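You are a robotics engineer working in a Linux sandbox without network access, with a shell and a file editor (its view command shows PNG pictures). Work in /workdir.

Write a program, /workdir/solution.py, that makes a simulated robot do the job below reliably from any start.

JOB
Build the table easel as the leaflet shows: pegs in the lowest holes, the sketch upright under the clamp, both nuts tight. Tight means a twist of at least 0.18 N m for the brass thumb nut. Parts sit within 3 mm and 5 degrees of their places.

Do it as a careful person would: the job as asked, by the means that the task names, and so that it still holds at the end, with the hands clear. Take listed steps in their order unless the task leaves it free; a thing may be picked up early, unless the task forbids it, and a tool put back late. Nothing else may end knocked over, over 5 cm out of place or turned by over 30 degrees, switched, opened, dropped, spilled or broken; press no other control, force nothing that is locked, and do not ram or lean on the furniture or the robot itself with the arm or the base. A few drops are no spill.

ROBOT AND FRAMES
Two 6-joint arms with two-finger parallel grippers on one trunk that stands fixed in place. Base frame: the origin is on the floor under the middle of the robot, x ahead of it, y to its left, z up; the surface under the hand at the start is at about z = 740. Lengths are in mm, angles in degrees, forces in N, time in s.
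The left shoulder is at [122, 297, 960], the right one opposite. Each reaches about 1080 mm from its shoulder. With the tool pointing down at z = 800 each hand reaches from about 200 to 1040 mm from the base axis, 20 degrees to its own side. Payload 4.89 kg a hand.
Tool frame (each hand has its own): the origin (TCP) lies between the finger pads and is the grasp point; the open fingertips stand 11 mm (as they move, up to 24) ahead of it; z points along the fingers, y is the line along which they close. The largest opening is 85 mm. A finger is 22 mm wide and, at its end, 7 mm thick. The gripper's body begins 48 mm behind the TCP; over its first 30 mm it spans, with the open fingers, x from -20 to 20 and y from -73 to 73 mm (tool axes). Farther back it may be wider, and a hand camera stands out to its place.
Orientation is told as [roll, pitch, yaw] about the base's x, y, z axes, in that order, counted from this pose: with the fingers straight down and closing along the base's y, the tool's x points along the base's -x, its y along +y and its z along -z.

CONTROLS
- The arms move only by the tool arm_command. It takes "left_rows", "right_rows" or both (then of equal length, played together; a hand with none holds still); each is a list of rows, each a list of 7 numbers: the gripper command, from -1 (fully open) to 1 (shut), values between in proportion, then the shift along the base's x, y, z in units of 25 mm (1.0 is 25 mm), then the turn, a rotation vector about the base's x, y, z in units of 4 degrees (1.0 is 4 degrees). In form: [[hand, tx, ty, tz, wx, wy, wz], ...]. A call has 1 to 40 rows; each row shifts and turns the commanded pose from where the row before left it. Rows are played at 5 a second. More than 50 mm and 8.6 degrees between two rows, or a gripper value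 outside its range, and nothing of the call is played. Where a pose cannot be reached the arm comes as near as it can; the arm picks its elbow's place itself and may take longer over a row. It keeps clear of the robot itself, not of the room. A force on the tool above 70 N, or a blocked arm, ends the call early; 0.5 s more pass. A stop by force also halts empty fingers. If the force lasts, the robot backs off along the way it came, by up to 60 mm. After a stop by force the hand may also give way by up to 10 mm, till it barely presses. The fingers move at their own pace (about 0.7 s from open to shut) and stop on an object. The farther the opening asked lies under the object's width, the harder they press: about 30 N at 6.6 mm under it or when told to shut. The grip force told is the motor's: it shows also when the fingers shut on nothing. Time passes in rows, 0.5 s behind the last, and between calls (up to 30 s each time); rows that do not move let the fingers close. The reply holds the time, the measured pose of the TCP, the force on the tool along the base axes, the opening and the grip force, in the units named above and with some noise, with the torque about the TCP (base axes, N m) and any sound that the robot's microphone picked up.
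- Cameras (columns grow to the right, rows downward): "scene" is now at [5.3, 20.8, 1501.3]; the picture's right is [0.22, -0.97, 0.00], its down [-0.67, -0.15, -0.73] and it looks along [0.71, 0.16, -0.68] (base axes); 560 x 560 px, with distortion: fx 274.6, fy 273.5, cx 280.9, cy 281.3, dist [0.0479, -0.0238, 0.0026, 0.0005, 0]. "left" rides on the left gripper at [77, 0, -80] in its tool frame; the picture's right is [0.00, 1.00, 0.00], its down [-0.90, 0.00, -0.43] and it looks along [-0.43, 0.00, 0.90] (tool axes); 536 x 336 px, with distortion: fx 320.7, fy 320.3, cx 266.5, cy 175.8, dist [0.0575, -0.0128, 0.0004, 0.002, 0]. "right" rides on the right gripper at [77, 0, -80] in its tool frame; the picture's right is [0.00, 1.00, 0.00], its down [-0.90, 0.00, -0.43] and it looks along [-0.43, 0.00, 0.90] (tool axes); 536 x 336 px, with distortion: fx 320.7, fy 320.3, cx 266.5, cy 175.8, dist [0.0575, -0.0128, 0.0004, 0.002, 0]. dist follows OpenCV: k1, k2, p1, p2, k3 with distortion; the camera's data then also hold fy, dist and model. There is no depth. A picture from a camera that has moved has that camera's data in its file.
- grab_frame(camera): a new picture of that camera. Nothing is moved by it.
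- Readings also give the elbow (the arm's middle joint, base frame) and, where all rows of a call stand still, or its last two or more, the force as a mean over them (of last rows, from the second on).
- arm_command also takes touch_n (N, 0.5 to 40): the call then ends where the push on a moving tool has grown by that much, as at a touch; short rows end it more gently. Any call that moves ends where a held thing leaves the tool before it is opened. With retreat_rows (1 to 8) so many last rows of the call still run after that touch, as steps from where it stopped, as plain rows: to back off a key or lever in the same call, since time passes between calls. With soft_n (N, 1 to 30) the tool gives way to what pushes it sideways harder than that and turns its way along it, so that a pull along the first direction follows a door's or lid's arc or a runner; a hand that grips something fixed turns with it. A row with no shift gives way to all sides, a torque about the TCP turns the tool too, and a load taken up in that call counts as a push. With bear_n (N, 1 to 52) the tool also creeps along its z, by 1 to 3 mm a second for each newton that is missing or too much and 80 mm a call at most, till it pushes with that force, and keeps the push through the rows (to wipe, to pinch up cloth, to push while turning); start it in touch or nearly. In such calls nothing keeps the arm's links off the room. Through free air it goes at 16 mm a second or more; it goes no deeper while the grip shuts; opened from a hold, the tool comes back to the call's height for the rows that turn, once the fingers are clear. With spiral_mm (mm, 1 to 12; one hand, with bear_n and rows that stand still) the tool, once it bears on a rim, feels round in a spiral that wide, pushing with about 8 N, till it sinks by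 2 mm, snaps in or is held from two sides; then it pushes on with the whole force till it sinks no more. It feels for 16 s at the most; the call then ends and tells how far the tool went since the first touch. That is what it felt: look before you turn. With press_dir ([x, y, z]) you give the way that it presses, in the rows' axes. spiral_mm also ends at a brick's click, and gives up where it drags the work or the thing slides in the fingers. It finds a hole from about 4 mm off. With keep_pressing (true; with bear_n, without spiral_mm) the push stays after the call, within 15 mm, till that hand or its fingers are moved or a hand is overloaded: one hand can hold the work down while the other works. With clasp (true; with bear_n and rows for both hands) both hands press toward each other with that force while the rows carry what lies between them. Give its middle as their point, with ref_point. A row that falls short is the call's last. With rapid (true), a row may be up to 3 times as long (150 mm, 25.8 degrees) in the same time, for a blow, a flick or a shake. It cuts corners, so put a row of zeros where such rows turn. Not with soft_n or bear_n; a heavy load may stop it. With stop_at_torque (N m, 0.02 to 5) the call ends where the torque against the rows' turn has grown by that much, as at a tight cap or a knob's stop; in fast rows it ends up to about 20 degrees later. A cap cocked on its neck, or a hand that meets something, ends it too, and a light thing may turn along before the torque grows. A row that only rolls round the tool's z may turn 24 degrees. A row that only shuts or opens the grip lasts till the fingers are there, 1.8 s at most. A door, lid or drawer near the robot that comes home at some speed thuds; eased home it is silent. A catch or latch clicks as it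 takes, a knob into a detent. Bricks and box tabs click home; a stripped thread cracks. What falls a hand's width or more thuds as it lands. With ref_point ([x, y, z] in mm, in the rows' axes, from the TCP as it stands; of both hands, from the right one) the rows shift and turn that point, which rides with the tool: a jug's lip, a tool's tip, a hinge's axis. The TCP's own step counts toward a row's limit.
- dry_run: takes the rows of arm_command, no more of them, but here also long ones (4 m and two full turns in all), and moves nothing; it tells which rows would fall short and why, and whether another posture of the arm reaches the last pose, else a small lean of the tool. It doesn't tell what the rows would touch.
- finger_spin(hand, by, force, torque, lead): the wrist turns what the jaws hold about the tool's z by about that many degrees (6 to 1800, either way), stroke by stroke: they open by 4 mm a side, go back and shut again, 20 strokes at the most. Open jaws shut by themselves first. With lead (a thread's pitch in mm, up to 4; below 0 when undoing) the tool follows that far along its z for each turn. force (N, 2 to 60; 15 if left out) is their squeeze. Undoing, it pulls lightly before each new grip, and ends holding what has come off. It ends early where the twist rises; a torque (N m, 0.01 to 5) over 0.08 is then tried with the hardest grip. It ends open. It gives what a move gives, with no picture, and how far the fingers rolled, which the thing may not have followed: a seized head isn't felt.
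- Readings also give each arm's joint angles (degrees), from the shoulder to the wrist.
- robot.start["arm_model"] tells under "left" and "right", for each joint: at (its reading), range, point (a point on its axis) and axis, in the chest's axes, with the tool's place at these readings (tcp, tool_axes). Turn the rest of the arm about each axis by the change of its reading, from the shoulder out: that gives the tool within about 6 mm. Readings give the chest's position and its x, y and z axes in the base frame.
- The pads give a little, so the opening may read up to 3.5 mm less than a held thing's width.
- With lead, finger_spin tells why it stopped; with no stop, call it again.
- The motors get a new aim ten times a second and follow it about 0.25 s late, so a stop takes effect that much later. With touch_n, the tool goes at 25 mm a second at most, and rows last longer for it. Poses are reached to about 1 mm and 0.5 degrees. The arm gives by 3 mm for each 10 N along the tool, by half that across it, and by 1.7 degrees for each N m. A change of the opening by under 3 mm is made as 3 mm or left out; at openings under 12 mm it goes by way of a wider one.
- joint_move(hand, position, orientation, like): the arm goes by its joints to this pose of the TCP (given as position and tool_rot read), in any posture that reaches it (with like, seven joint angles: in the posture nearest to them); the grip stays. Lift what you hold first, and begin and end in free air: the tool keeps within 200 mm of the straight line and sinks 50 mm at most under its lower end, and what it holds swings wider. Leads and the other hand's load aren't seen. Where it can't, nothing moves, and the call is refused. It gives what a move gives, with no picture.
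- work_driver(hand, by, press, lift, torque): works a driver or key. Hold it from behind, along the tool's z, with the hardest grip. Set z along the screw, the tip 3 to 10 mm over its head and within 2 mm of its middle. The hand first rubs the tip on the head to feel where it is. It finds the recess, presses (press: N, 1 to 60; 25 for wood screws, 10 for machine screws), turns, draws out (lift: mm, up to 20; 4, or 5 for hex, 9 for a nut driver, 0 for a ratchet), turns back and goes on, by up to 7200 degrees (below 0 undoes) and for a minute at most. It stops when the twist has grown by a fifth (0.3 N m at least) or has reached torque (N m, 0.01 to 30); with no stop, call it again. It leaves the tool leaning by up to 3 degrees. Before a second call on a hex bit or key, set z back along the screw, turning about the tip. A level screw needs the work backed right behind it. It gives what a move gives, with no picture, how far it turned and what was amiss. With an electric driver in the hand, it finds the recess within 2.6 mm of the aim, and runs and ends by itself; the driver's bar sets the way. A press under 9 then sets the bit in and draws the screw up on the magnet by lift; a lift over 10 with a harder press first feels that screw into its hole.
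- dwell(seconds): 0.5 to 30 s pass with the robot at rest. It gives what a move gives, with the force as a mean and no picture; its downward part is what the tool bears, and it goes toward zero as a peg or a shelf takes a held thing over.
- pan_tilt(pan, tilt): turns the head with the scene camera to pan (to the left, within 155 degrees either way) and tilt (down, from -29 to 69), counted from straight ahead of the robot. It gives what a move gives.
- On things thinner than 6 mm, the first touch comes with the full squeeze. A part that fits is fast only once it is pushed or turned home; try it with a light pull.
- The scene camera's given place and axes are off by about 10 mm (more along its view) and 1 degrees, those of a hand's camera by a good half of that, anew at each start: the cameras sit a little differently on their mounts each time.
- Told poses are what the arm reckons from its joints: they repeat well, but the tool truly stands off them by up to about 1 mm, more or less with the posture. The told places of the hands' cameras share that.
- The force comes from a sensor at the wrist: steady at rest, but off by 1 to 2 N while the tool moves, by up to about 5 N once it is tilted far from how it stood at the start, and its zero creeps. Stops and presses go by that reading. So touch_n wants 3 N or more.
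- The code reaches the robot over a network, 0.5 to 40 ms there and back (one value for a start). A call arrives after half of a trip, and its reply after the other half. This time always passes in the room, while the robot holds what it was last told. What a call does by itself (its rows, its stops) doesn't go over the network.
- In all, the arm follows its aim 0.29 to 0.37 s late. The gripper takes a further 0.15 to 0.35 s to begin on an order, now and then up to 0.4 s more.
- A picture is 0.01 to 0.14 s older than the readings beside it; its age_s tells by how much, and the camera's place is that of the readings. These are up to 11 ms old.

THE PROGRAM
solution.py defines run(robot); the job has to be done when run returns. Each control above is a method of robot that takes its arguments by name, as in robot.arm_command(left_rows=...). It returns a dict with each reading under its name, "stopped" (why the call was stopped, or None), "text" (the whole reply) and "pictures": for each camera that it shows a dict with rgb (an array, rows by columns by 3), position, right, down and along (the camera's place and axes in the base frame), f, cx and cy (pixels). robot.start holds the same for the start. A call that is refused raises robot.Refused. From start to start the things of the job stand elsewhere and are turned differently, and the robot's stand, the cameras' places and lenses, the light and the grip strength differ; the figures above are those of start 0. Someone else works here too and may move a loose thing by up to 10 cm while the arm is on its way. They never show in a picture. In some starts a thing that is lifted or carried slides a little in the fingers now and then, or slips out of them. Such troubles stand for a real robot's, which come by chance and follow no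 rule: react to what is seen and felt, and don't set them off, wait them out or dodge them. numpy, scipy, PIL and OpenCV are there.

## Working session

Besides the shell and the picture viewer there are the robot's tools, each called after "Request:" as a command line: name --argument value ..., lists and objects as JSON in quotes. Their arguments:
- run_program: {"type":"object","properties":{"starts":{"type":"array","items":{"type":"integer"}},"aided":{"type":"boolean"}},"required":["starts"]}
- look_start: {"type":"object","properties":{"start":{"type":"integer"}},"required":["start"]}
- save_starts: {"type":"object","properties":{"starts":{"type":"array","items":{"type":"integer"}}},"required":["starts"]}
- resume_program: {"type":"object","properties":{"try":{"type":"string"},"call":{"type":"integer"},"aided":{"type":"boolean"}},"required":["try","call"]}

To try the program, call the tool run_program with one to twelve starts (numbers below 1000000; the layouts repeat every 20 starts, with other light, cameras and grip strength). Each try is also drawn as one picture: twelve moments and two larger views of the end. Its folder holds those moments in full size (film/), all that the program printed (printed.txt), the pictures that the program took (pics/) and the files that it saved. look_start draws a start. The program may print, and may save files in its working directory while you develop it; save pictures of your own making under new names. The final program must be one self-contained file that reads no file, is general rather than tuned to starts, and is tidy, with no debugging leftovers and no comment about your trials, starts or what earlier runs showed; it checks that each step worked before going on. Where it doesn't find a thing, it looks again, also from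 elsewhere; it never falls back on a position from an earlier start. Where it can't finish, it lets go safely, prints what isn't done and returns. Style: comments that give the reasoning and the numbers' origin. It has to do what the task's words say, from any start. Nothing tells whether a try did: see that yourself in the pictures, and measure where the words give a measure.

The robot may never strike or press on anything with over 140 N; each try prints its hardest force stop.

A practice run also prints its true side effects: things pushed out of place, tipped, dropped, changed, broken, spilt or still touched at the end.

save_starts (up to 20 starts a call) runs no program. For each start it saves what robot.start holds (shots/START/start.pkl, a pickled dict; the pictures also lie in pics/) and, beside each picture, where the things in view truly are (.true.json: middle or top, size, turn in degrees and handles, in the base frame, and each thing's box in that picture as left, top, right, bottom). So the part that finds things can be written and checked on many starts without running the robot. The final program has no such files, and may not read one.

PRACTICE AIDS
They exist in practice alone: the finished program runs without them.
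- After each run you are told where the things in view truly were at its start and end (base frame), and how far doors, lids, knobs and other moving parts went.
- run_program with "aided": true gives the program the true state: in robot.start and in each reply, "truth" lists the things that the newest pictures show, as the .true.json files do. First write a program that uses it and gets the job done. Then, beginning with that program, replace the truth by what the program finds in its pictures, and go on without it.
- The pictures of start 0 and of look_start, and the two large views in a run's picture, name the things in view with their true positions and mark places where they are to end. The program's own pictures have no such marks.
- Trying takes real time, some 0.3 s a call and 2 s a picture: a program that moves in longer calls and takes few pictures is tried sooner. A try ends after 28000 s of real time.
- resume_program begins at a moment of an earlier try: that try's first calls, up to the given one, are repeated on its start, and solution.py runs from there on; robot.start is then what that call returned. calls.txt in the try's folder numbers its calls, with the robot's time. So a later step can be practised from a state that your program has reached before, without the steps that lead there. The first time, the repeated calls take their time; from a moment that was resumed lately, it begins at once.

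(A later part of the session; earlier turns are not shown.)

```bash
cd /workdir/dev && mkdir -p bak_e48 && cp p[0-9]_*.py bak_e48/ && cat > e48.py <<'EOF'
from ed import sub
sub('p1_geometry.py','import collections\n','''"""Builds the table easel in the leaflet's order.

The hand cameras survey the table, and each part is found by its colour and then by fitting
its edges. The base is set where both arms reach well. Every part is looked at before it is
taken, measured in the fingers together with its mates, pressed home by feel, and looked at
again once it is let go. After any mishap the hands are freed and the table is surveyed anew.
"""
import collections
''')
f='p6_room.py'
sub(f,'''            return [T, T @ shift(0, 0, -70)] + [moved(T, (0, 0, dz)) for dz in (60, 130, 210, 300) if T[2, 3] + dz < self.table + 520]
''','''            return [T, T @ shift(0, 0, -70)] + [moved(T, (0, 0, dz)) for dz in (60, 130, 210, 300)
                                                if T[2, 3] + dz < self.table + 520]
''')
sub(f,'''            return min(margin, *(room - 2 + gain * np.hypot(*(T - end)[:2, 3]) for end, room in zip((start, goal), ends)))
''','''            return min(margin, *(room - 2 + gain * np.hypot(*(T - end)[:2, 3])
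                                 for end, room in zip((start, goal), ends)))
''')
sub(f,'''                    if all(room >= need(T, *rule) for T, room in zip(poses, self.clearances(arm, poses, obstacles, load=load))):
''','''                    if all(room >= need(T, *rule)
                           for T, room in zip(poses, self.clearances(arm, poses, obstacles, load=load))):
''')
sub(f,'''        return detour(arm, start, goal, lambda T: T[0, 3] > 350 and self.room_along(arm, [T], obstacles, load=load) >= need(T, 20, 0.1))
''','''        return detour(arm, start, goal,
                      lambda T: T[0, 3] > 350 and self.room_along(arm, [T], obstacles, load=load) >= need(T, 20, 0.1))
''')
f='p7_sight.py'
sub(f,'''    x, traces = adjust([(v, t.shape, [*screens, *(s for o in things if o is not t for s in o.solids())]) for v, t in pairs],
''','''    x, traces = adjust([(v, t.shape, [*screens, *(s for o in things if o is not t for s in o.solids())])
                        for v, t in pairs],
''')
sub(f,'''                peaks.append((score, shift(self.XS[0] + i * self.CELL, self.YS[0] + j * self.CELL, self.table) @ rz(yaw)))
''','''                place = shift(self.XS[0] + i * self.CELL, self.YS[0] + j * self.CELL, self.table) @ rz(yaw)
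                peaks.append((score, place))
''')
f='p8_hands.py'
sub(f,'''        return [(shift(0, 0, z) @ ry(side * angle) @ shift(side * aside, 0, -depth), width, 0, 0, 10) for side in (-1, 1)]
''','''        return [(shift(0, 0, z) @ ry(side * angle) @ shift(side * aside, 0, -depth), width, 0, 0, 10)
                for side in (-1, 1)]
''')
sub(f,'''        return [(shift(side * (length / 2 - 14), y, z) @ rx(-roll) @ rz(90 - 90 * side * np.sign(lean)), width, lean, 0, 10)
                for side in (-1, 1) for lean in (-45, 45)]
''','''        return [(shift(side * (length / 2 - 14), y, z) @ rx(-roll) @ rz(90 - 90 * side * np.sign(lean)),
                 width, lean, 0, 10) for side in (-1, 1) for lean in (-45, 45)]
''')
sub(f,'''aslant(9.75, 26.5, 135, 8, 2.5) + plain(shift(8, 0, 9.75)''','''aslant(9.75, 26.5, 135, 8, 2.5)
        + plain(shift(8, 0, 9.75)''')
sub(f,'''                poses = [moved(pose @ (hold.grip.tool if setting else hold.grip.entry), (0, 0, dz)) for dz in (0, 25, HOVER)]
''','''                poses = [moved(pose @ (hold.grip.tool if setting else hold.grip.entry), (0, 0, dz))
                         for dz in (0, 25, HOVER)]
''')
sub(f,'''        arm.play(between(arm.aim, moved(target, (0, 0, 36)), 8) + [moved(target, (0, 0, dz)) for dz in heights], touch_n=4)
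''','''        arm.play(between(arm.aim, moved(target, (0, 0, 36)), 8) + [moved(target, (0, 0, dz)) for dz in heights],
                 touch_n=4)
''')
sub(f,'''lower.middle()[2] + 6 and overlap(''','''lower.middle()[2] + 6 \\
        and overlap(''')
f='p9_job.py'
sub(f,'''POST + BOARD + z)) for kind, z in (("washer", 0)''','''POST + BOARD + z))
          for kind, z in (("washer", 0)''')
sub(f,'''        leads += [(0, Thing("block", t.pose), [t.pose @ shift(x, y) for x in range(-90, 91, 12) for y in range(-42, 43, 12)])
''','''        leads += [(0, Thing("block", t.pose),
                   [t.pose @ shift(x, y) for x in range(-90, 91, 12) for y in range(-42, 43, 12)])
''')
sub(f,'''            thing.pose = moved(thing.pose, (0, 0, np.mean(heights) - (pose[2, 3] if thing is self.base else self.table)))
''','''            assumed = pose[2, 3] if thing is self.base else self.table
            thing.pose = moved(thing.pose, (0, 0, np.mean(heights) - assumed))
''')
sub(f,'''@ grip.tool for h in np.linspace(fitting.gates[0] + 8''','''@ grip.tool
                           for h in np.linspace(fitting.gates[0] + 8''')
sub(f,'''                    cost += 4 * max(-hold.merit - 6, 0) if hold else 1000 if not among else 150 if thing.kind == "washer" else 50
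''','''                    relaying = 150 if thing.kind == "washer" else 50
                    cost += 4 * max(-hold.merit - 6, 0) if hold else relaying if among else 1000
''')
sub(f,'''goal @ shift(0, 0, -15) @ tool, goal @ tool @ shift''','''goal @ shift(0, 0, -15) @ tool,
                goal @ tool @ shift''')
sub(f,'''            touch = self.base.pose @ shift(x, y, PLATE + lean / 5) @ rz(towards) @ ry(lean) @ rz(roll) @ shift(0, 0, 24) @ DOWN
''','''            tips = self.base.pose @ shift(x, y, PLATE + lean / 5)
            touch = tips @ rz(towards) @ ry(lean) @ rz(roll) @ shift(0, 0, 24) @ DOWN
''')
sub(f,'''enough=12) < 12 or self.room_along(''','''enough=12) < 12 \\
                    or self.room_along(''')
sub(f,'''                washer = Thing("washer", moved(mate.pose @ inv(mate.place) @ place @ shift(0, 0, -2), 0.3 * self.base.pose[:3, 1]))
                both = fit(views, [mate, washer], pivot, sigma, self.solids([mate, thing, *self.built(["washer"])]), (14, 8, 4, 2.5))
''','''                centred = mate.pose @ inv(mate.place) @ place @ shift(0, 0, -2)
                washer = Thing("washer", moved(centred, 0.3 * self.base.pose[:3, 1]))
                screens = self.solids([mate, thing, *self.built(["washer"])])
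                both = fit(views, [mate, washer], pivot, sigma, screens, (14, 8, 4, 2.5))
''')
sub(f,'''"upright" else 0) or left < fitting.stop''','''"upright" else 0) \\
                    or left < fitting.stop''')
sub(f,'''close=True) > ENOUGH and not arm.play(poses + poses[-1:]):''','''close=True) > ENOUGH \\
                    and not arm.play(poses + poses[-1:]):''')
sub(f,'''            reply = arm.read(arm.robot.finger_spin(hand=arm.side, by=by, force=20, torque=torque, lead=float(np.sign(by))))
''','''            lead = float(np.sign(by))
            reply = arm.read(arm.robot.finger_spin(hand=arm.side, by=by, force=20, torque=torque, lead=lead))
''')
sub(f,'''(thing.kind != "canvas"), self.free_spots(stand_in''','''(thing.kind != "canvas"),
                                self.free_spots(stand_in''')
sub(f,'''for other in tried) and self.holds(thing, spot, [hold], setting=True):''','''for other in tried) \\
                    and self.holds(thing, spot, [hold], setting=True):''')
EOF
python3 e48.py && python3 build.py final && awk 'length>120' /workdir/solution.py | wc -l && python3 - <<'EOF'
import ast,difflib
a=ast.unparse(ast.parse(open('/tmp/sol_before.py').read())).splitlines()
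b=ast.unparse(ast.parse(open('/workdir/solution.py').read())).splitlines()
print('\n'.join(l[:190] for l in difflib.unified_diff(a,b,lineterm='',n=0)))
EOF
grep -nE '\b(log|keep|heard|shot|extra|checkpoint|DEV|RESUME|STRICT|STOP|pickle|open)\(' /workdir/solution.py; cat t_plan.py
```

```text
2293 lines
0
--- 
+++ 
@@ -0,0 +1,7 @@
+"""Builds the table easel in the leaflet's order.
+
+The hand cameras survey the table, and each part is found by its colour and then by fitting
+its edges. The base is set where both arms reach well. Every part is looked at before it is
+taken, measured in the fingers together with its mates, pressed home by feel, and looked at
+again once it is let go. After any mishap the hands are freed and the table is surveyed anew.
+"""
@@ -955 +962,2 @@
-                peaks.append((score, shift(self.XS[0] + i * self.CELL, self.YS[0] + j * self.CELL, self.table) @ rz(yaw)))
+                place = shift(self.XS[0] + i * self.CELL, self.YS[0] + j * self.CELL, self.table) @ rz(yaw)
+                peaks.append((score, place))
@@ -1454 +1462,2 @@
-            thing.pose = moved(thing.pose, (0, 0, np.mean(heights) - (pose[2, 3] if thing is self.base else self.table)))
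+            assumed = pose[2, 3] if thing is self.base else self.table
+            thing.pose = moved(thing.pose, (0, 0, np.mean(heights) - assumed))
@@ -1536 +1545,2 @@
-                    cost += 4 * max(-hold.merit - 6, 0) if hold else 1000 if not among else 150 if thing.kind == 'washer' else 50
+                    relaying = 150 if thing.kind == 'washer' else 50
+                    cost += 4 * max(-hold.merit - 6, 0) if hold else relaying if among else 1000
@@ -1602 +1612,2 @@
-            touch = self.base.pose @ shift(x, y, PLATE + lean / 5) @ rz(towards) @ ry(lean) @ rz(roll) @ shift(0, 0, 24) @ DOWN
+            tips = self.base.pose @ shift(x, y, PLATE + lean / 5)
+            touch = tips @ rz(towards) @ ry(lean) @ rz(roll) @ shift(0, 0, 24) @ DOWN
@@ -1658,2 +1669,4 @@
-                washer = Thing('washer', moved(mate.pose @ inv(mate.place) @ place @ shift(0, 0, -2), 0.3 * self.base.pose[:3, 1]))
-                both = fit(views, [mate, washer], pivot, sigma, self.solids([mate, thing, *self.built(['washer'])]), (14, 8, 4, 2.5))
+                centred = mate.pose @ inv(mate.place) @ place @ shift(0, 0, -2)
+                washer = Thing('washer', moved(centred, 0.3 * self.base.pose[:3, 1]))
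+                screens = self.solids([mate, thing, *self.built(['washer'])])
+                both = fit(views, [mate, washer], pivot, sigma, screens, (14, 8, 4, 2.5))
@@ -1892 +1905,2 @@
-            reply = arm.read(arm.robot.finger_spin(hand=arm.side, by=by, force=20, torque=torque, lead=float(np.sign(by))))
+            lead = float(np.sign(by))
+            reply = arm.read(arm.robot.finger_spin(hand=arm.side, by=by, force=20, torque=torque, lead=lead))
403:        r, g, b = np.moveaxis(np.log(cv2.GaussianBlur(self.rgb.astype(np.float32), (0, 0), 0.8) + 4), 2, 0)
# kinematic rehearsal of the whole job on the surveyed layouts
from offline import *
import time,traceback
g=load('x_dev.py'); globals().update(g); DEV['shots']=False; g['extra']=lambda a:''
def play(self,poses,**o):
    if o.get('touch_n')==3: return
    if poses: self.aim=self.pose=poses[-1]
    self.width=self.hold.grip.width if self.load else self.opening
    self.robot.rows+=len(poses)
Arm.play=play; Arm.look=lambda s:None
def jaws(self,o):
    self.opening=o; self.width=max(o,self.robot.w); self.squeeze=30
Arm.jaws=jaws
class Sim(Job):
    def sight(s,arm,thing): pass
    def guard_allows(s,*a): return True
    def in_hand(s,arm,v): return 1
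    def take(s,thing,hold):
        hold.arm.robot.w=hold.grip.width; s.note+=' %s:%s%.0f'%(thing.kind[:3],hold.arm.side[0].upper(),hold.merit); Job.take(s,thing,hold)
    def set_down(s,arm,spot,doubt=False):
        t=arm.load; s.note+='>(%d,%d)'%tuple(spot[:2,3]); return Job.set_down(s,arm,spot)
    def seat(s,arm):
        turned=arm.hold.place; t=arm.load; f=FITTINGS[t.kind]; goal=s.base.pose@turned
        s.travel(arm,s.station(goal,inv(t.held),f,f.looks[0]))
        if t.kind=='peg': h=s.other(arm); s.brace(h,goal,inv(t.held)); h.line(h.way_out)
        arm.line(goal@shift(0,0,f.stop)@inv(t.held)); s.let_go(arm,arm.aim@shift(0,0,-50)); t.place=EASEL@inv(FEET)@turned if t.kind=='upright' else turned; t.pose=s.base.pose@t.place; s.park(s.other(arm))
V='-v' in sys.argv
g['log']=print if V else lambda *a:setattr(W,'note',W.note+' ~') if a[0]=='  route' else None
for s in [int(a) for a in sys.argv[1:] if a!='-v']:
    t0=time.time(); r=FakeRobot(s); r.rows=0; W=Sim(r); W.note=''; lay=pickle.load(open(f'lay{s}.pkl','rb')); W.top=lay['top']
    W.things=[Thing(k,T) for k,T in lay['things'] if k not in('nut','washer')]; W.base=W.things[0]; W.base.place=shift(); W.base.pose=moved(W.base.pose,(0,0,740-W.base.pose[2,3])); W.table=740.
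    B=[t for t in W.things if t.kind=='block'][0]
    if B.pose[1,0]>0: B.pose=B.pose@rz(180)
    B.pose=moved(B.pose,(0,0,W.table-B.pose[2,3]))
    W.things+=[Thing(k,B.pose@T) for k in('nut','washer') for T in SEATS[k]]
    for t in W.things:
        low=t.outline()[:,2].min()-W.table
        if abs(low)<5.5: t.pose=moved(t.pose,(0,0,-low))
    try:
        W.place_base(); W.note+=' base(%d,%d,%d)'%(*W.base.pose[:2,3],heading(W.base.pose[:3,0])+90)
        W.prepare(); W.note+=' |'
        for k,p in STEPS: W.build(k,p)
    except Trouble as e: W.note+='  !!!! '+str(e)
    print(s,W.note,'rows',r.rows,'%.0fs'%(time.time()-t0),flush=True)
```

```bash
cd /workdir/dev && (python3 t_plan.py 0 1 2 3 4 5 6 7 8 9 > /tmp/tp_a2.txt 2>&1 & python3 t_plan.py 10 11 12 13 14 15 16 17 18 19 > /tmp/tp_b2.txt 2>&1; wait); cat /tmp/tp_a2.txt /tmp/tp_b2.txt | cut -c1-260
```

```text
0  bas:L0>(655,110) base(655,110,-10) | upr:L-0 upr:L-3 peg:L-8 peg:R-1 led:L0 can:R-4 cla:L0 rai:L0 was:L-5 was:R-6 nut:L-2 nut:L-4 cup:L-5 rows 1135 23s
1  upr:L-2>(690,212) peg:R0>(629,-210) bas:L-2>(665,0) base(665,0,0) | upr:L-2 upr:L0 peg:L-4 peg:R-3 led:L0 can:R-3 cla:L-1 rai:L-8 was:R-7 was:R-5 nut:R-12>(629,240) nut:L-2 nut:R-2 cup:R-5 rows 1354 33s
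2  cup:R-1>(599,-269) peg:L-0>(630,150) bas:R-2>(615,-50) base(615,-50,0) | upr:L-1 upr:L0 peg:L-2 peg:R-3 led:L0 can:R-1 cla:L-0 rai:L-1 was:R-5 was:R-3 nut:R-2 nut:R0 cup:R-5 rows 1265 25s
3  bas:L0>(595,0) base(595,0,0) | upr:L-1 upr:L0 peg:L-3 peg:R-2 led:L-4 can:R0 cla:L0 rai:L0 was:R-6 was:R-3 nut:R-3 nut:R0 cup:R-5 rows 1122 25s
4  cup:R-2>(660,-360) bas:L-4>(665,100) base(665,100,0) | upr:L0 upr:L0 peg:L-6 peg:L-5 ~>(629,300) ~ peg:R-5 led:L-10>(698,417) led:L0 can:R-5 cla:L0 rai:L-4 was:L-6 was:R-7 nut:R0>(629,-239) nut:L-3 nut:R0>(629,-239) nut:L-6 cup:R-5 rows 1537 46s
5  upr:L-8>(774,458) bas:L-4>(585,130) base(585,130,10) | upr:L0 upr:L0 peg:L-4 peg:R-3 led:L0 can:R-2 cla:L0 rai:L0 was:L-6 was:R-6 nut:L-2 nut:L-2 cup:R-6 rows 1212 26s
6  cup:R-0>(600,-480) bas:L-2>(615,0) base(615,0,0) | upr:L-1 upr:L0 peg:L-6 peg:R-3 led:L0 can:R0 cla:L-5 rai:L0 was:R-6 was:R-3 nut:R-5 nut:R0 cup:R-5 rows 1211 37s
7  bas:R0>(605,-50) base(605,-50,0) | upr:L-2 upr:L-2 peg:L-3 peg:R-3 led:L0 can:R0 cla:L-0 rai:L-1 was:R-4 was:R-3 nut:R-1 nut:R0 cup:R-5 rows 1132 30s
8  bas:R0>(635,-50) base(635,-50,0) | upr:L-1 upr:L-1 peg:L-3 peg:R-3 led:R-10 can:R0 cla:L-1 rai:L-3 was:R-5 was:R-3 nut:R-3 nut:R0 cup:R-5 rows 1132 24s
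9  bas:L0>(615,120) base(615,120,20) | upr:L0 upr:L-1 peg:L-0 peg:R-7 led:L-12>(608,447) led:L0 can:R-8 cla:L0 rai:L0 was:L-6 was:L-6 nut:L-2 nut:L-8 cup:R-5 rows 1189 30s
10  cup:R0>(600,-359) peg:R-1>(570,-179) bas:R-6>(595,80) base(595,80,0) | upr:L-4 upr:L-19>(599,272) upr:L-1 peg:L-5 peg:R-2 led:L0 can:R-1 cla:L0 rai:L0 was:R-7 was:R-4 nut:L-6 nut:R-1 cup:R-5 rows 1293 32s
11  upr:L-9>(628,392) cup:R-1>(539,-209) bas:L-5>(595,120) base(595,120,0) | upr:L0 upr:L0 peg:L-4 peg:R-2 led:L0 can:R-1 cla:L0 rai:L0 was:L-6 was:R-6 nut:L-2 nut:R-3 cup:R-5 rows 1317 26s
12  cup:L0>(600,510) bas:L0>(605,0) base(605,0,0) | upr:L-1 upr:L-3 peg:L-3 peg:R-3 led:L-6>(606,323) led:L0 can:R0 cla:L0 rai:L0 was:R-6 was:R-3 nut:R-4 nut:R0 cup:L-6 rows 1245 30s
13  cup:R0>(600,-389) bas:L0>(615,30) base(615,30,0) | upr:L-0 upr:L-1 peg:L-6 peg:R-2 led:L0 can:R-1 cla:L0 rai:L0 was:R-6 was:R-3 nut:R-14>(600,270) nut:L0 nut:R-0 cup:R-5 rows 1271 31s
14  bas:L-0>(595,-50) base(595,-50,0) | upr:L-3 upr:L-3 peg:L-11 peg:R-3 led:L0 can:R0 cla:L-0 rai:L-0 was:R-4 was:R-3 nut:R-0 nut:R0 cup:R-5 rows 1113 33s
15  bas:L0>(595,130) base(595,130,10) | upr:L0 upr:L-0 peg:L-5 peg:L-9>(600,-300) peg:R-3 led:L0 can:R-3 cla:L0 rai:L-2 was:L-6 was:R-6 nut:L-2 nut:L-6 cup:R-5 rows 1227 32s
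16  bas:L0>(565,80) base(565,80,20) | upr:L-1 upr:L-1 peg:L-0 peg:R-6 led:L-4 can:R-2 cla:L-2 rai:L0 was:L-6 was:R-5 nut:L-4 nut:R-2 cup:R-5 rows 1130 25s
17  upr:L-0>(607,182) bas:R0>(595,-20) base(595,-20,0) | upr:L-1 upr:L0 peg:L-4 peg:R-3 led:L-0 can:R0 cla:L-0 rai:L-0 was:R-5 was:R-3 nut:R-2 nut:R0 cup:R-5 rows 1204 27s
18  peg:R-0>(599,-150) bas:L0>(595,80) base(595,80,10) | upr:L0 upr:L0 peg:L-2 peg:R-3 led:L0 can:R-1 cla:L0 rai:L0 was:R-8 was:R-6 nut:L-5 nut:R-3 cup:R-5 rows 1210 44s
19  base(618,76,6) | upr:L0 upr:L-1 peg:L-2 peg:R-3 led:L0 can:R-1 cla:L0 rai:L0 was:L-5 was:R-5 nut:L-2 nut:L-3 cup:R-5 rows 1060 25s
```

Request:
run_program --starts '[200,201,202,203,204,205,206,207,208,209,210,211]'

```text
start 200: the program ran to its end; ended at 1002 s after 425 calls; force stops 0; side effects: none; picture: runs/048_start200/film.png
truly, at the start (base frame, mm): easel base middle [752.0, 101.0, 770.0], turned 88.0 degrees; canvas ledge middle [643.0, 440.0, 749.0], turned -88.0 degrees; sketched canvas middle [778.0, -161.0, 811.0], turned -98.0 degrees; canvas clamp middle [728.0, 328.0, 749.0], turned -80.0 degrees; top rail middle [807.0, 420.0, 746.0], turned -88.0 degrees; steel water cup middle [534.0, 151.0, 765.0], turned -10.0 degrees; easel upright middle [515.0, 489.0, 748.0], turned 4.0 degrees; ledge peg middle [927.0, -75.0, 764.0], turned 23.0 degrees; brass washer middle [533.0, -111.0, 769.0], turned -97.0 degrees; easel upright middle [579.0, 470.0, 748.0], turned -2.0 degrees; ledge peg middle [609.0, -35.0, 764.0], turned -93.0 degrees; brass washer middle [527.0, -166.0, 769.0], turned -97.0 degrees; brass thumb nut middle [514.0, -240.0, 767.0], turned -97.0 degrees; brass thumb nut middle [569.0, -246.0, 767.0], turned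 -97.0 degrees; small parts block middle [549.0, -183.0, 754.0], turned -97.0 degrees; canvas holder middle [778.0, -161.0, 755.0], turned -98.0 degrees
truly, at the end (base frame, mm): easel base middle [659.0, 113.0, 770.0], turned -103.0 degrees; canvas ledge middle [688.0, 106.0, 846.0], turned -103.0 degrees; sketched canvas middle [694.0, 106.0, 912.0], turned -103.0 degrees; canvas clamp middle [714.0, 101.0, 976.0], turned -103.0 degrees; top rail middle [727.0, 97.0, 998.0], turned -103.0 degrees; steel water cup middle [592.0, 44.0, 774.0], turned -53.0 degrees; easel upright middle [692.0, 44.0, 888.0], turned -103.0 degrees; easel upright middle [718.0, 161.0, 888.0], turned -103.0 degrees; brass thumb nut middle [743.0, 155.0, 1014.0], turned -87.0 degrees; brass thumb nut middle [716.0, 39.0, 1014.0], turned -82.0 degrees
The easel is built.

start 201: the program ran to its end; ended at 1192 s after 519 calls; force stops 0; side effects: none; picture: runs/048_start201/film.png
truly, at the start (base frame, mm): easel base middle [820.0, -38.0, 770.0], turned -57.0 degrees; canvas ledge middle [789.0, 325.0, 749.0], turned -91.0 degrees; sketched canvas middle [934.0, -282.0, 811.0], turned -60.0 degrees; canvas clamp middle [879.0, 247.0, 749.0], turned -99.0 degrees; top rail middle [975.0, 246.0, 746.0], turned -88.0 degrees; steel water cup middle [635.0, -282.0, 765.0], turned 2.0 degrees; easel upright middle [635.0, 279.0, 748.0], turned 1.0 degrees; ledge peg middle [653.0, -72.0, 764.0], turned 18.0 degrees; brass washer middle [737.0, -239.0, 769.0], turned -83.0 degrees; easel upright middle [686.0, 250.0, 748.0], turned 0.0 degrees; ledge peg middle [637.0, -152.0, 764.0], turned 119.0 degrees; brass washer middle [744.0, -294.0, 769.0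], turned -83.0 degrees; brass thumb nut middle [750.0, -369.0, 767.0], turned -83.0 degrees; small parts block middle [770.0, -305.0, 754.0], turned -83.0 degrees
truly, at the end (base frame, mm): easel base middle [671.0, -2.0, 770.0], turned -92.0 degrees; canvas ledge middle [700.0, -4.0, 845.0], turned -92.0 degrees; sketched canvas middle [705.0, -4.0, 912.0], turned -92.0 degrees; canvas clamp middle [725.0, -5.0, 976.0], turned -92.0 degrees; top rail middle [740.0, -6.0, 998.0], turned -92.0 degrees; steel water cup middle [617.0, -82.0, 774.0], turned -31.0 degrees; easel upright middle [715.0, -64.0, 888.0], turned -93.0 degrees; ledge peg middle [687.0, -63.0, 831.0], turned 127.0 degrees; brass washer middle [743.0, 55.0, 1005.0], turned 179.0 degrees; easel upright middle [720.0, 55.0, 888.0], turned -93.0 degrees; brass washer middle [738.0, -65.0, 1005.0], turned -162.0 degrees; brass thumb nut middle [744.0, 54.0, 1014.0], turned -116.0 degrees; brass thumb nut middle [739.0, -65.0, 1014.0], turned -8.0 degrees
While fitting the nut: the fingers did not close on the nut.
The easel is built.

start 202: the program ran to its end; ended at 1024 s after 458 calls; force stops 0; side effects: none; picture: runs/048_start202/film.png
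truly, at the start (base frame, mm): easel base middle [864.0, -30.0, 770.0], turned -2.0 degrees; canvas ledge middle [744.0, 293.0, 749.0], turned -91.0 degrees; sketched canvas middle [898.0, -240.0, 811.0], turned -118.0 degrees; canvas clamp middle [908.0, 265.0, 749.0], turned -95.0 degrees; top rail middle [805.0, 100.0, 746.0], turned 169.0 degrees; steel water cup middle [670.0, 77.0, 765.0], turned 1.0 degrees; easel upright middle [594.0, 305.0, 748.0], turned 0.0 degrees; ledge peg middle [685.0, -205.0, 764.0], turned -137.0 degrees; brass washer middle [677.0, -278.0, 769.0], turned -87.0 degrees; easel upright middle [665.0, 318.0, 748.0], turned 6.0 degrees; ledge peg middle [690.0, -41.0, 764.0], turned -59.0 degrees; brass washer middle [679.0, -333.0, 769.0], turned -87.0 degrees; brass thumb nut middle [679.0, -408.0, 767.0], turned -87.0 degrees; brass thumb nut middle [735.0, -405.0, 767.0], turned -87.0 degrees; small parts block middle [704.0, -346.0, 754.0], turned -87.0 degrees
truly, at the end (base frame, mm): easel base middle [616.0, -50.0, 770.0], turned -90.0 degrees; canvas ledge middle [645.0, -50.0, 845.0], turned -90.0 degrees; sketched canvas middle [650.0, -49.0, 912.0], turned -90.0 degrees; canvas clamp middle [671.0, -50.0, 976.0], turned -90.0 degrees; top rail middle [686.0, -51.0, 998.0], turned 90.0 degrees; steel water cup middle [565.0, -132.0, 774.0], turned -30.0 degrees; easel upright middle [663.0, 9.0, 888.0], turned -90.0 degrees; ledge peg middle [635.0, -110.0, 831.0], turned 79.0 degrees; brass washer middle [687.0, 9.0, 1005.0], turned -163.0 degrees; easel upright middle [662.0, -110.0, 888.0], turned -90.0 degrees; brass washer middle [686.0, -111.0, 1005.0], turned 15.0 degrees; brass thumb nut middle [688.0,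 9.0, 1014.0], turned -126.0 degrees; brass thumb nut middle [687.0, -110.0, 1014.0], turned -97.0 degrees
The easel is built.

start 203: the program ran to its end; ended at 983 s after 432 calls; force stops 0; side effects: none; picture: runs/048_start203/film.png
truly, at the start (base frame, mm): easel base middle [697.0, 21.0, 770.0], turned -61.0 degrees; canvas ledge middle [695.0, 394.0, 749.0], turned 89.0 degrees; sketched canvas middle [832.0, -257.0, 811.0], turned -76.0 degrees; canvas clamp middle [789.0, 333.0, 749.0], turned -89.0 degrees; top rail middle [853.0, 297.0, 746.0], turned -91.0 degrees; steel water cup middle [726.0, -384.0, 765.0], turned -4.0 degrees; easel upright middle [537.0, 342.0, 748.0], turned 12.0 degrees; ledge peg middle [878.0, -40.0, 764.0], turned -96.0 degrees; brass washer middle [568.0, -176.0, 769.0], turned -89.0 degrees; easel upright middle [610.0, 311.0, 748.0], turned 2.0 degrees; ledge peg middle [899.0, -111.0, 764.0], turned 118.0 degrees; brass washer middle [569.0, -231.0, 769.0], turned -89.0 degrees; brass thumb nut middle [567.0, -306.0, 767.0], turned -89.0 degrees; brass thumb nut middle [623.0, -305.0, 767.0], turned -89.0 degrees; small parts block middle [593.0, -246.0, 754.0], turned -89.0 degrees; canvas holder middle [832.0, -257.0, 755.0], turned -76.0 degrees
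truly, at the end (base frame, mm): easel base middle [596.0, 1.0, 770.0], turned -90.0 degrees; canvas ledge middle [626.0, 0.0, 845.0], turned -90.0 degrees; sketched canvas middle [631.0, 1.0, 912.0], turned -90.0 degrees; canvas clamp middle [652.0, 1.0, 976.0], turned -90.0 degrees; top rail middle [666.0, 1.0, 998.0], turned -90.0 degrees; steel water cup middle [546.0, -82.0, 774.0], turned -33.0 degrees; easel upright middle [643.0, 60.0, 888.0], turned -90.0 degrees; easel upright middle [643.0, -59.0, 888.0], turned -90.0 degrees; ledge peg middle [615.0, -59.0, 831.0], turned -85.0 degrees; brass thumb nut middle [668.0, 60.0, 1014.0], turned -39.0 degrees; brass thumb nut middle [668.0, -59.0, 1014.0], turned -97.0 degrees
The easel is built.

start 204: the program ran to its end; ended at 1172 s after 528 calls; force stops 0; side effects: none; picture: runs/048_start204/film.png
truly, at the start (base frame, mm): easel base middle [846.0, 64.0, 770.0], turned -88.0 degrees; canvas ledge middle [810.0, 353.0, 749.0], turned -107.0 degrees; sketched canvas middle [860.0, -167.0, 811.0], turned -92.0 degrees; canvas clamp middle [907.0, 445.0, 749.0], turned 89.0 degrees; top rail middle [965.0, 323.0, 746.0], turned 90.0 degrees; steel water cup middle [645.0, 161.0, 765.0], turned -95.0 degrees; easel upright middle [635.0, 396.0, 748.0], turned 5.0 degrees; ledge peg middle [1038.0, 72.0, 764.0], turned -67.0 degrees; brass washer middle [700.0, -121.0, 769.0], turned -92.0 degrees; easel upright middle [708.0, 421.0, 748.0], turned 4.0 degrees; ledge peg middle [619.0, -163.0, 764.0], turned 67.0 degrees; brass washer middle [698.0, -176.0, 769.0], turned -92.0 degrees; brass thumb nut middle [691.0, -250.0, 767.0], turned -92.0 degrees; brass thumb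 nut middle [747.0, -252.0, 767.0], turned -92.0 degrees; small parts block middle [721.0, -191.0, 754.0], turned -92.0 degrees; canvas holder middle [860.0, -167.0, 755.0], turned -92.0 degrees
truly, at the end (base frame, mm): easel base middle [665.0, 100.0, 770.0], turned -90.0 degrees; canvas ledge middle [694.0, 100.0, 845.0], turned -90.0 degrees; sketched canvas middle [700.0, 100.0, 912.0], turned -90.0 degrees; canvas clamp middle [720.0, 100.0, 976.0], turned -90.0 degrees; top rail middle [734.0, 99.0, 998.0], turned -90.0 degrees; steel water cup middle [615.0, 17.0, 774.0], turned -65.0 degrees; easel upright middle [712.0, 40.0, 888.0], turned -90.0 degrees; easel upright middle [711.0, 160.0, 888.0], turned -90.0 degrees; brass thumb nut middle [736.0, 160.0, 1014.0], turned -100.0 degrees; brass thumb nut middle [736.0, 40.0, 1014.0], turned -11.0 degrees
While fitting the ledge: the fingers met something on the way down to the ledge.
The easel is built.

start 205: the program ran to its end; ended at 1422 s after 482 calls; force stops 0; side effects: none; picture: runs/048_start205/film.png
truly, at the start (base frame, mm): easel base middle [932.0, 49.0, 770.0], turned -175.0 degrees; canvas ledge middle [689.0, 314.0, 749.0], turned -86.0 degrees; sketched canvas middle [866.0, -171.0, 811.0], turned -80.0 degrees; canvas clamp middle [839.0, 271.0, 749.0], turned -84.0 degrees; top rail middle [858.0, 476.0, 746.0], turned -99.0 degrees; steel water cup middle [735.0, 87.0, 765.0], turned 91.0 degrees; easel upright middle [583.0, 435.0, 748.0], turned -1.0 degrees; ledge peg middle [561.0, -305.0, 764.0], turned 68.0 degrees; brass washer middle [588.0, -53.0, 769.0], turned -105.0 degrees; easel upright middle [627.0, 383.0, 748.0], turned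 1.0 degrees; ledge peg middle [698.0, -190.0, 764.0], turned -15.0 degrees; brass washer middle [574.0, -106.0, 769.0], turned -105.0 degrees; brass thumb nut middle [551.0, -177.0, 767.0], turned -105.0 degrees; brass thumb nut middle [605.0, -192.0, 767.0], turned -105.0 degrees; small parts block middle [593.0, -126.0, 754.0], turned -105.0 degrees; easel leaflet middle [1020.0, 425.0, 873.0], turned -97.0 degrees
truly, at the end (base frame, mm): easel base middle [586.0, 129.0, 770.0], turned -81.0 degrees; canvas ledge middle [615.0, 134.0, 845.0], turned -81.0 degrees; sketched canvas middle [621.0, 135.0, 912.0], turned -81.0 degrees; canvas clamp middle [641.0, 138.0, 976.0], turned -81.0 degrees; top rail middle [655.0, 141.0, 998.0], turned 99.0 degrees; steel water cup middle [550.0, 40.0, 774.0], turned 11.0 degrees; easel upright middle [622.0, 196.0, 888.0], turned -81.0 degrees; ledge peg middle [615.0, 73.0, 831.0], turned -133.0 degrees; brass washer middle [646.0, 200.0, 1005.0], turned 165.0 degrees; easel upright middle [642.0, 78.0, 888.0], turned -81.0 degrees; ledge peg middle [595.0, 191.0, 831.0], turned 140.0 degrees; brass thumb nut middle [647.0, 200.0, 1014.0], turned -87.0 degrees; brass thumb nut middle [666.0, 82.0, 1014.0], turned -94.0 degrees
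While fitting the clamp: the clamp is not where it was.
The easel is built.

start 206: the program ran to its end; ended at 1114 s after 491 calls; force stops 0; side effects: none; picture: runs/048_start206/film.png
truly, at the start (base frame, mm): easel base middle [816.0, 26.0, 770.0], turned -82.0 degrees; canvas ledge middle [752.0, 315.0, 749.0], turned -89.0 degrees; sketched canvas middle [828.0, -266.0, 811.0], turned -109.0 degrees; canvas clamp middle [822.0, 295.0, 749.0], turned -90.0 degrees; top rail middle [879.0, 314.0, 746.0], turned -90.0 degrees; steel water cup middle [669.0, 1.0, 765.0], turned -102.0 degrees; easel upright middle [575.0, 291.0, 748.0], turned 7.0 degrees; ledge peg middle [767.0, -135.0, 764.0], turned -99.0 degrees; brass washer middle [640.0, -261.0, 769.0], turned -90.0 degrees; easel upright middle [639.0, 329.0, 748.0], turned 5.0 degrees; ledge peg middle [695.0, -151.0, 764.0], turned 86.0 degrees; brass washer middle [640.0, -316.0, 769.0], turned -90.0 degrees; brass thumb nut middle [636.0, -391.0, 767.0], turned -90.0 degrees; brass thumb nut middle [692.0, -391.0, 767.0], turned -90.0 degrees; small parts block middle [664.0, -331.0, 754.0], turned -90.0 degrees; easel leaflet middle [1047.0, 359.0, 873.0], turned -85.0 degrees
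truly, at the end (base frame, mm): easel base middle [617.0, 1.0, 770.0], turned -90.0 degrees; canvas ledge middle [646.0, 1.0, 845.0], turned -90.0 degrees; sketched canvas middle [652.0, -1.0, 912.0], turned -90.0 degrees; canvas clamp middle [672.0, 1.0, 976.0], turned -90.0 degrees; top rail middle [686.0, 1.0, 998.0], turned 90.0 degrees; steel water cup middle [568.0, -82.0, 774.0], turned -132.0 degrees; easel upright middle [664.0, -59.0, 888.0], turned -90.0 degrees; ledge peg middle [636.0, -59.0, 831.0], turned 89.0 degrees; easel upright middle [663.0, 60.0, 888.0], turned -90.0 degrees; brass thumb nut middle [688.0, 60.0, 1014.0], turned -134.0 degrees; brass thumb nut middle [688.0, -58.0, 1014.0], turned -100.0 degrees
While setting the base: the cup is not where it was.
The easel is built.

start 207: the program ran to its end; ended at 997 s after 441 calls; force stops 0; side effects: none; picture: runs/048_start207/film.png
truly, at the start (base frame, mm): easel base middle [677.0, -16.0, 770.0], turned -66.0 degrees; canvas ledge middle [650.0, 279.0, 749.0], turned -86.0 degrees; sketched canvas middle [709.0, -315.0, 811.0], turned -109.0 degrees; canvas clamp middle [726.0, 270.0, 749.0], turned -90.0 degrees; top rail middle [802.0, 309.0, 746.0], turned -73.0 degrees; steel water cup middle [470.0, -336.0, 765.0], turned 32.0 degrees; easel upright middle [497.0, 214.0, 748.0], turned 9.0 degrees; ledge peg middle [833.0, -71.0, 764.0], turned 4.0 degrees; brass washer middle [553.0, -217.0, 769.0], turned -93.0 degrees; easel upright middle [581.0, 326.0, 748.0], turned -4.0 degrees; ledge peg middle [866.0, -226.0, 764.0], turned -84.0 degrees; brass washer middle [550.0, -272.0, 769.0], turned -93.0 degrees; brass thumb nut middle [543.0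, -347.0, 767.0], turned -93.0 degrees; brass thumb nut middle [599.0, -349.0, 767.0], turned -93.0 degrees; small parts block middle [574.0, -288.0, 754.0], turned -93.0 degrees; canvas holder middle [709.0, -315.0, 755.0], turned -109.0 degrees
truly, at the end (base frame, mm): easel base middle [605.0, -50.0, 770.0], turned -90.0 degrees; canvas ledge middle [634.0, -50.0, 845.0], turned -90.0 degrees; sketched canvas middle [639.0, -49.0, 912.0], turned -90.0 degrees; canvas clamp middle [659.0, -50.0, 976.0], turned -90.0 degrees; top rail middle [673.0, -50.0, 999.0], turned -90.0 degrees; steel water cup middle [556.0, -132.0, 774.0], turned -57.0 degrees; easel upright middle [651.0, -110.0, 888.0], turned -91.0 degrees; ledge peg middle [624.0, 10.0, 831.0], turned -91.0 degrees; easel upright middle [651.0, 10.0, 888.0], turned -91.0 degrees; ledge peg middle [624.0, -110.0, 831.0], turned 86.0 degrees; brass thumb nut middle [674.0, 10.0, 1014.0], turned -42.0 degrees; brass thumb nut middle [675.0, -109.0, 1014.0], turned -98.0 degrees
The easel is built.

start 208: the program ran to its end; ended at 990 s after 451 calls; force stops 0; side effects: none; picture: runs/048_start208/film.png
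truly, at the start (base frame, mm): easel base middle [692.0, -49.0, 770.0], turned 160.0 degrees; canvas ledge middle [723.0, 120.0, 749.0], turned 179.0 degrees; sketched canvas middle [800.0, -282.0, 811.0], turned -69.0 degrees; canvas clamp middle [715.0, 286.0, 749.0], turned -109.0 degrees; top rail middle [811.0, 295.0, 746.0], turned -85.0 degrees; steel water cup middle [491.0, 28.0, 765.0], turned -113.0 degrees; easel upright middle [476.0, 262.0, 748.0], turned 8.0 degrees; ledge peg middle [869.0, -120.0, 764.0], turned -12.0 degrees; brass washer middle [617.0, -220.0, 769.0], turned -96.0 degrees; easel upright middle [536.0, 330.0, 748.0], turned -1.0 degrees; ledge peg middle [522.0, -54.0, 764.0], turned 177.0 degrees; brass washer middle [611.0, -274.0, 769.0], turned -96.0 degrees; brass thumb nut middle [599.0, -349.0, 767.0], turned -96.0 degrees; brass thumb nut middle [654.0, -355.0, 767.0], turned -96.0 degrees; small parts block middle [633.0, -292.0, 754.0], turned -96.0 degrees; canvas holder middle [800.0, -282.0, 755.0], turned -69.0 degrees
truly, at the end (base frame, mm): easel base middle [635.0, -51.0, 770.0], turned -90.0 degrees; canvas ledge middle [664.0, -51.0, 845.0], turned -90.0 degrees; sketched canvas middle [669.0, -50.0, 912.0], turned -90.0 degrees; canvas clamp middle [689.0, -51.0, 976.0], turned -90.0 degrees; top rail middle [703.0, -52.0, 999.0], turned 90.0 degrees; steel water cup middle [586.0, -134.0, 774.0], turned 155.0 degrees; easel upright middle [681.0, 9.0, 888.0], turned -91.0 degrees; ledge peg middle [654.0, -111.0, 831.0], turned 88.0 degrees; easel upright middle [681.0, -111.0, 888.0], turned -90.0 degrees; brass thumb nut middle [704.0, 9.0, 1014.0], turned 133.0 degrees; brass thumb nut middle [705.0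, -111.0, 1014.0], turned -101.0 degrees
The easel is built.

start 209: the program ran to its end; ended at 1014 s after 440 calls; force stops 0; side effects: none; picture: runs/048_start209/film.png
truly, at the start (base frame, mm): easel base middle [631.0, 122.0, 770.0], turned -179.0 degrees; canvas ledge middle [907.0, 143.0, 749.0], turned 162.0 degrees; sketched canvas middle [904.0, -28.0, 811.0], turned -100.0 degrees; canvas clamp middle [737.0, 431.0, 749.0], turned -78.0 degrees; top rail middle [846.0, 450.0, 746.0], turned -82.0 degrees; steel water cup middle [543.0, -47.0, 765.0], turned 104.0 degrees; easel upright middle [532.0, 382.0, 748.0], turned 5.0 degrees; ledge peg middle [534.0, 13.0, 764.0], turned 11.0 degrees; brass washer middle [633.0, -59.0, 769.0], turned -89.0 degrees; easel upright middle [656.0, 430.0, 748.0], turned 2.0 degrees; ledge peg middle [790.0, -22.0, 764.0], turned 148.0 degrees; brass washer middle [634.0, -114.0, 769.0], turned -89.0 degrees; brass thumb nut middle [631.0, -189.0, 767.0], turned -89.0 degrees; brass thumb nut middle [687.0, -188.0, 767.0], turned -89.0 degrees; small parts block middle [658.0, -128.0, 754.0], turned -89.0 degrees; canvas holder middle [904.0, -28.0, 755.0], turned -100.0 degrees
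truly, at the end (base frame, mm): easel base middle [617.0, 121.0, 770.0], turned -70.0 degrees; canvas ledge middle [644.0, 131.0, 845.0], turned -70.0 degrees; sketched canvas middle [650.0, 131.0, 912.0], turned -70.0 degrees; canvas clamp middle [669.0, 139.0, 976.0], turned -70.0 degrees; top rail middle [682.0, 144.0, 998.0], turned 110.0 degrees; steel water cup middle [597.0, 27.0, 774.0], turned 154.0 degrees; easel upright middle [681.0, 80.0, 888.0], turned -71.0 degrees; ledge peg middle [614.0, 184.0, 831.0], turned -111.0 degrees; easel upright middle [641.0, 193.0, 888.0], turned -71.0 degrees; ledge peg middle [655.0, 71.0, 831.0], turned -66.0 degrees; brass washer middle [703.0, 88.0, 1005.0], turned 178.0 degrees; brass thumb nut middle [664.0, 202.0, 1014.0], turned -86.0 degrees; brass thumb nut middle [704.0, 88.0, 1014.0], turned -84.0 degrees
The easel is built.

start 210: the program ran to its end; ended at 1069 s after 477 calls; force stops 0; side effects: none; picture: runs/048_start210/film.png
truly, at the start (base frame, mm): easel base middle [947.0, 27.0, 770.0], turned -166.0 degrees; canvas ledge middle [679.0, 411.0, 749.0], turned -89.0 degrees; sketched canvas middle [806.0, -231.0, 811.0], turned -88.0 degrees; canvas clamp middle [777.0, 324.0, 749.0], turned -83.0 degrees; top rail middle [845.0, 370.0, 746.0], turned -90.0 degrees; steel water cup middle [663.0, -22.0, 765.0], turned -105.0 degrees; easel upright middle [576.0, 402.0, 748.0], turned 2.0 degrees; ledge peg middle [558.0, -217.0, 764.0], turned 132.0 degrees; brass washer middle [664.0, -141.0, 769.0], turned -100.0 degrees; easel upright middle [625.0, 399.0, 748.0], turned 0.0 degrees; ledge peg middle [599.0, 99.0, 764.0], turned 5.0 degrees; brass washer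 middle [654.0, -195.0, 769.0], turned -100.0 degrees; brass thumb nut middle [637.0, -269.0, 767.0], turned -100.0 degrees; brass thumb nut middle [692.0, -278.0, 767.0], turned -100.0 degrees; small parts block middle [675.0, -214.0, 754.0], turned -100.0 degrees; canvas holder middle [806.0, -231.0, 755.0], turned -88.0 degrees
truly, at the end (base frame, mm): easel base middle [596.0, 81.0, 770.0], turned -90.0 degrees; canvas ledge middle [625.0, 80.0, 845.0], turned -90.0 degrees; sketched canvas middle [631.0, 82.0, 912.0], turned -90.0 degrees; canvas clamp middle [651.0, 81.0, 976.0], turned -90.0 degrees; top rail middle [665.0, 81.0, 998.0], turned 90.0 degrees; steel water cup middle [546.0, -1.0, 774.0], turned -105.0 degrees; easel upright middle [642.0, 21.0, 888.0], turned -90.0 degrees; ledge peg middle [615.0, 141.0, 831.0], turned 80.0 degrees; easel upright middle [643.0, 140.0, 888.0], turned -90.0 degrees; ledge peg middle [614.0, 21.0, 831.0], turned -151.0 degrees; brass washer middle [666.0, 21.0, 1005.0], turned 14.0 degrees; brass thumb nut middle [668.0, 140.0, 1014.0], turned -110.0 degrees; brass thumb nut middle [667.0, 21.0, 1014.0], turned 49.0 degrees
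The easel is built.

start 211: the program ran to its end; ended at 1163 s after 503 calls; force stops 0; side effects: none; picture: runs/048_start211/film.png
truly, at the start (base frame, mm): easel base middle [955.0, 42.0, 770.0], turned 179.0 degrees; canvas ledge middle [691.0, 379.0, 749.0], turned -96.0 degrees; sketched canvas middle [794.0, -204.0, 811.0], turned -75.0 degrees; canvas clamp middle [778.0, 351.0, 749.0], turned -84.0 degrees; top rail middle [849.0, 283.0, 746.0], turned -88.0 degrees; steel water cup middle [662.0, 98.0, 765.0], turned 145.0 degrees; easel upright middle [552.0, 381.0, 748.0], turned 14.0 degrees; ledge peg middle [736.0, 35.0, 764.0], turned -122.0 degrees; brass washer middle [632.0, -100.0, 769.0], turned -89.0 degrees; easel upright middle [627.0, 316.0, 748.0], turned 0.0 degrees; ledge peg middle [647.0, -314.0, 764.0], turned -147.0 degrees; brass washer middle [633.0, -155.0, 769.0], turned -89.0 degrees; brass thumb nut middle [631.0, -230.0, 767.0], turned -89.0 degrees; brass thumb nut middle [687.0, -229.0, 767.0], turned -89.0 degrees; small parts block middle [658.0, -170.0, 754.0], turned -89.0 degrees; canvas holder middle [794.0, -204.0, 755.0], turned -75.0 degrees
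truly, at the end (base frame, mm): easel base middle [564.0, 111.0, 770.0], turned -90.0 degrees; canvas ledge middle [594.0, 111.0, 845.0], turned -90.0 degrees; sketched canvas middle [599.0, 111.0, 912.0], turned -90.0 degrees; canvas clamp middle [620.0, 111.0, 976.0], turned -90.0 degrees; top rail middle [634.0, 111.0, 998.0], turned 90.0 degrees; steel water cup middle [514.0, 29.0, 774.0], turned 116.0 degrees; easel upright middle [611.0, 51.0, 888.0], turned -90.0 degrees; easel upright middle [611.0, 170.0, 888.0], turned -90.0 degrees; ledge peg middle [583.0, 51.0, 831.0], turned 73.0 degrees; brass thumb nut middle [636.0, 170.0, 1014.0], turned -117.0 degrees; brass thumb nut middle [636.0, 51.0, 1014.0], turned 106.0 degrees
While setting the base: the base is not where it was.
The easel is built.
```

```bash
cd /workdir/runs && ls 048_start200 048_start200/film; cat 048_start200/printed.txt; head -5 048_start200/calls.txt; grep -h "finger_spin" 048_start200/calls.txt | cut -c1-300; cat /workdir/dev/mont.py
```

```text
048_start200:
calls.txt
film
film.png
pics
printed.txt
solution.py

048_start200/film:
00_0s.png
01_26s.png
02_87s.png
03_116s.png
04_148s.png
05_186s.png
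06_271s.png
07_334s.png
08_420s.png
09_518s.png
10_866s.png
11_1002s.png
The easel is built.
1 1.5 s arm_command
2 4.4 s arm_command
3 6.3 s arm_command
4 6.3 s grab_frame
5 8.4 s arm_command
369 663.0 s finger_spin
370 727.6 s finger_spin
371 764.9 s finger_spin
398 866.2 s finger_spin
399 930.9 s finger_spin
400 967.3 s finger_spin
import sys,cv2,numpy as np
def mont(files,out,cols=3,scale=1.0,flip=True,crop=None,gain=1.0):
    ims=[]
    for f in files:
        im=cv2.imread(f) if isinstance(f,str) else f
        if flip: im=im[::-1,::-1]
        if crop: im=im[crop[1]:crop[3],crop[0]:crop[2]]
        im=cv2.resize(np.ascontiguousarray(im),None,fx=scale,fy=scale,interpolation=cv2.INTER_CUBIC if scale>=1 else cv2.INTER_AREA)
        im=np.clip(im*gain,0,255).astype(np.uint8)
        if isinstance(f,str): cv2.putText(im,f.split('/')[-1][:-4],(4,14),0,.5,(0,255,255),1)
        ims.append(im)
    H=max(i.shape[0] for i in ims);W=max(i.shape[1] for i in ims)
    ims=[cv2.copyMakeBorder(i,0,H-i.shape[0],0,W-i.shape[1],0) for i in ims]
    while len(ims)%cols: ims.append(np.zeros_like(ims[0]))
    cv2.imwrite(out,np.vstack([np.hstack(ims[i:i+cols]) for i in range(0,len(ims),cols)]))
```

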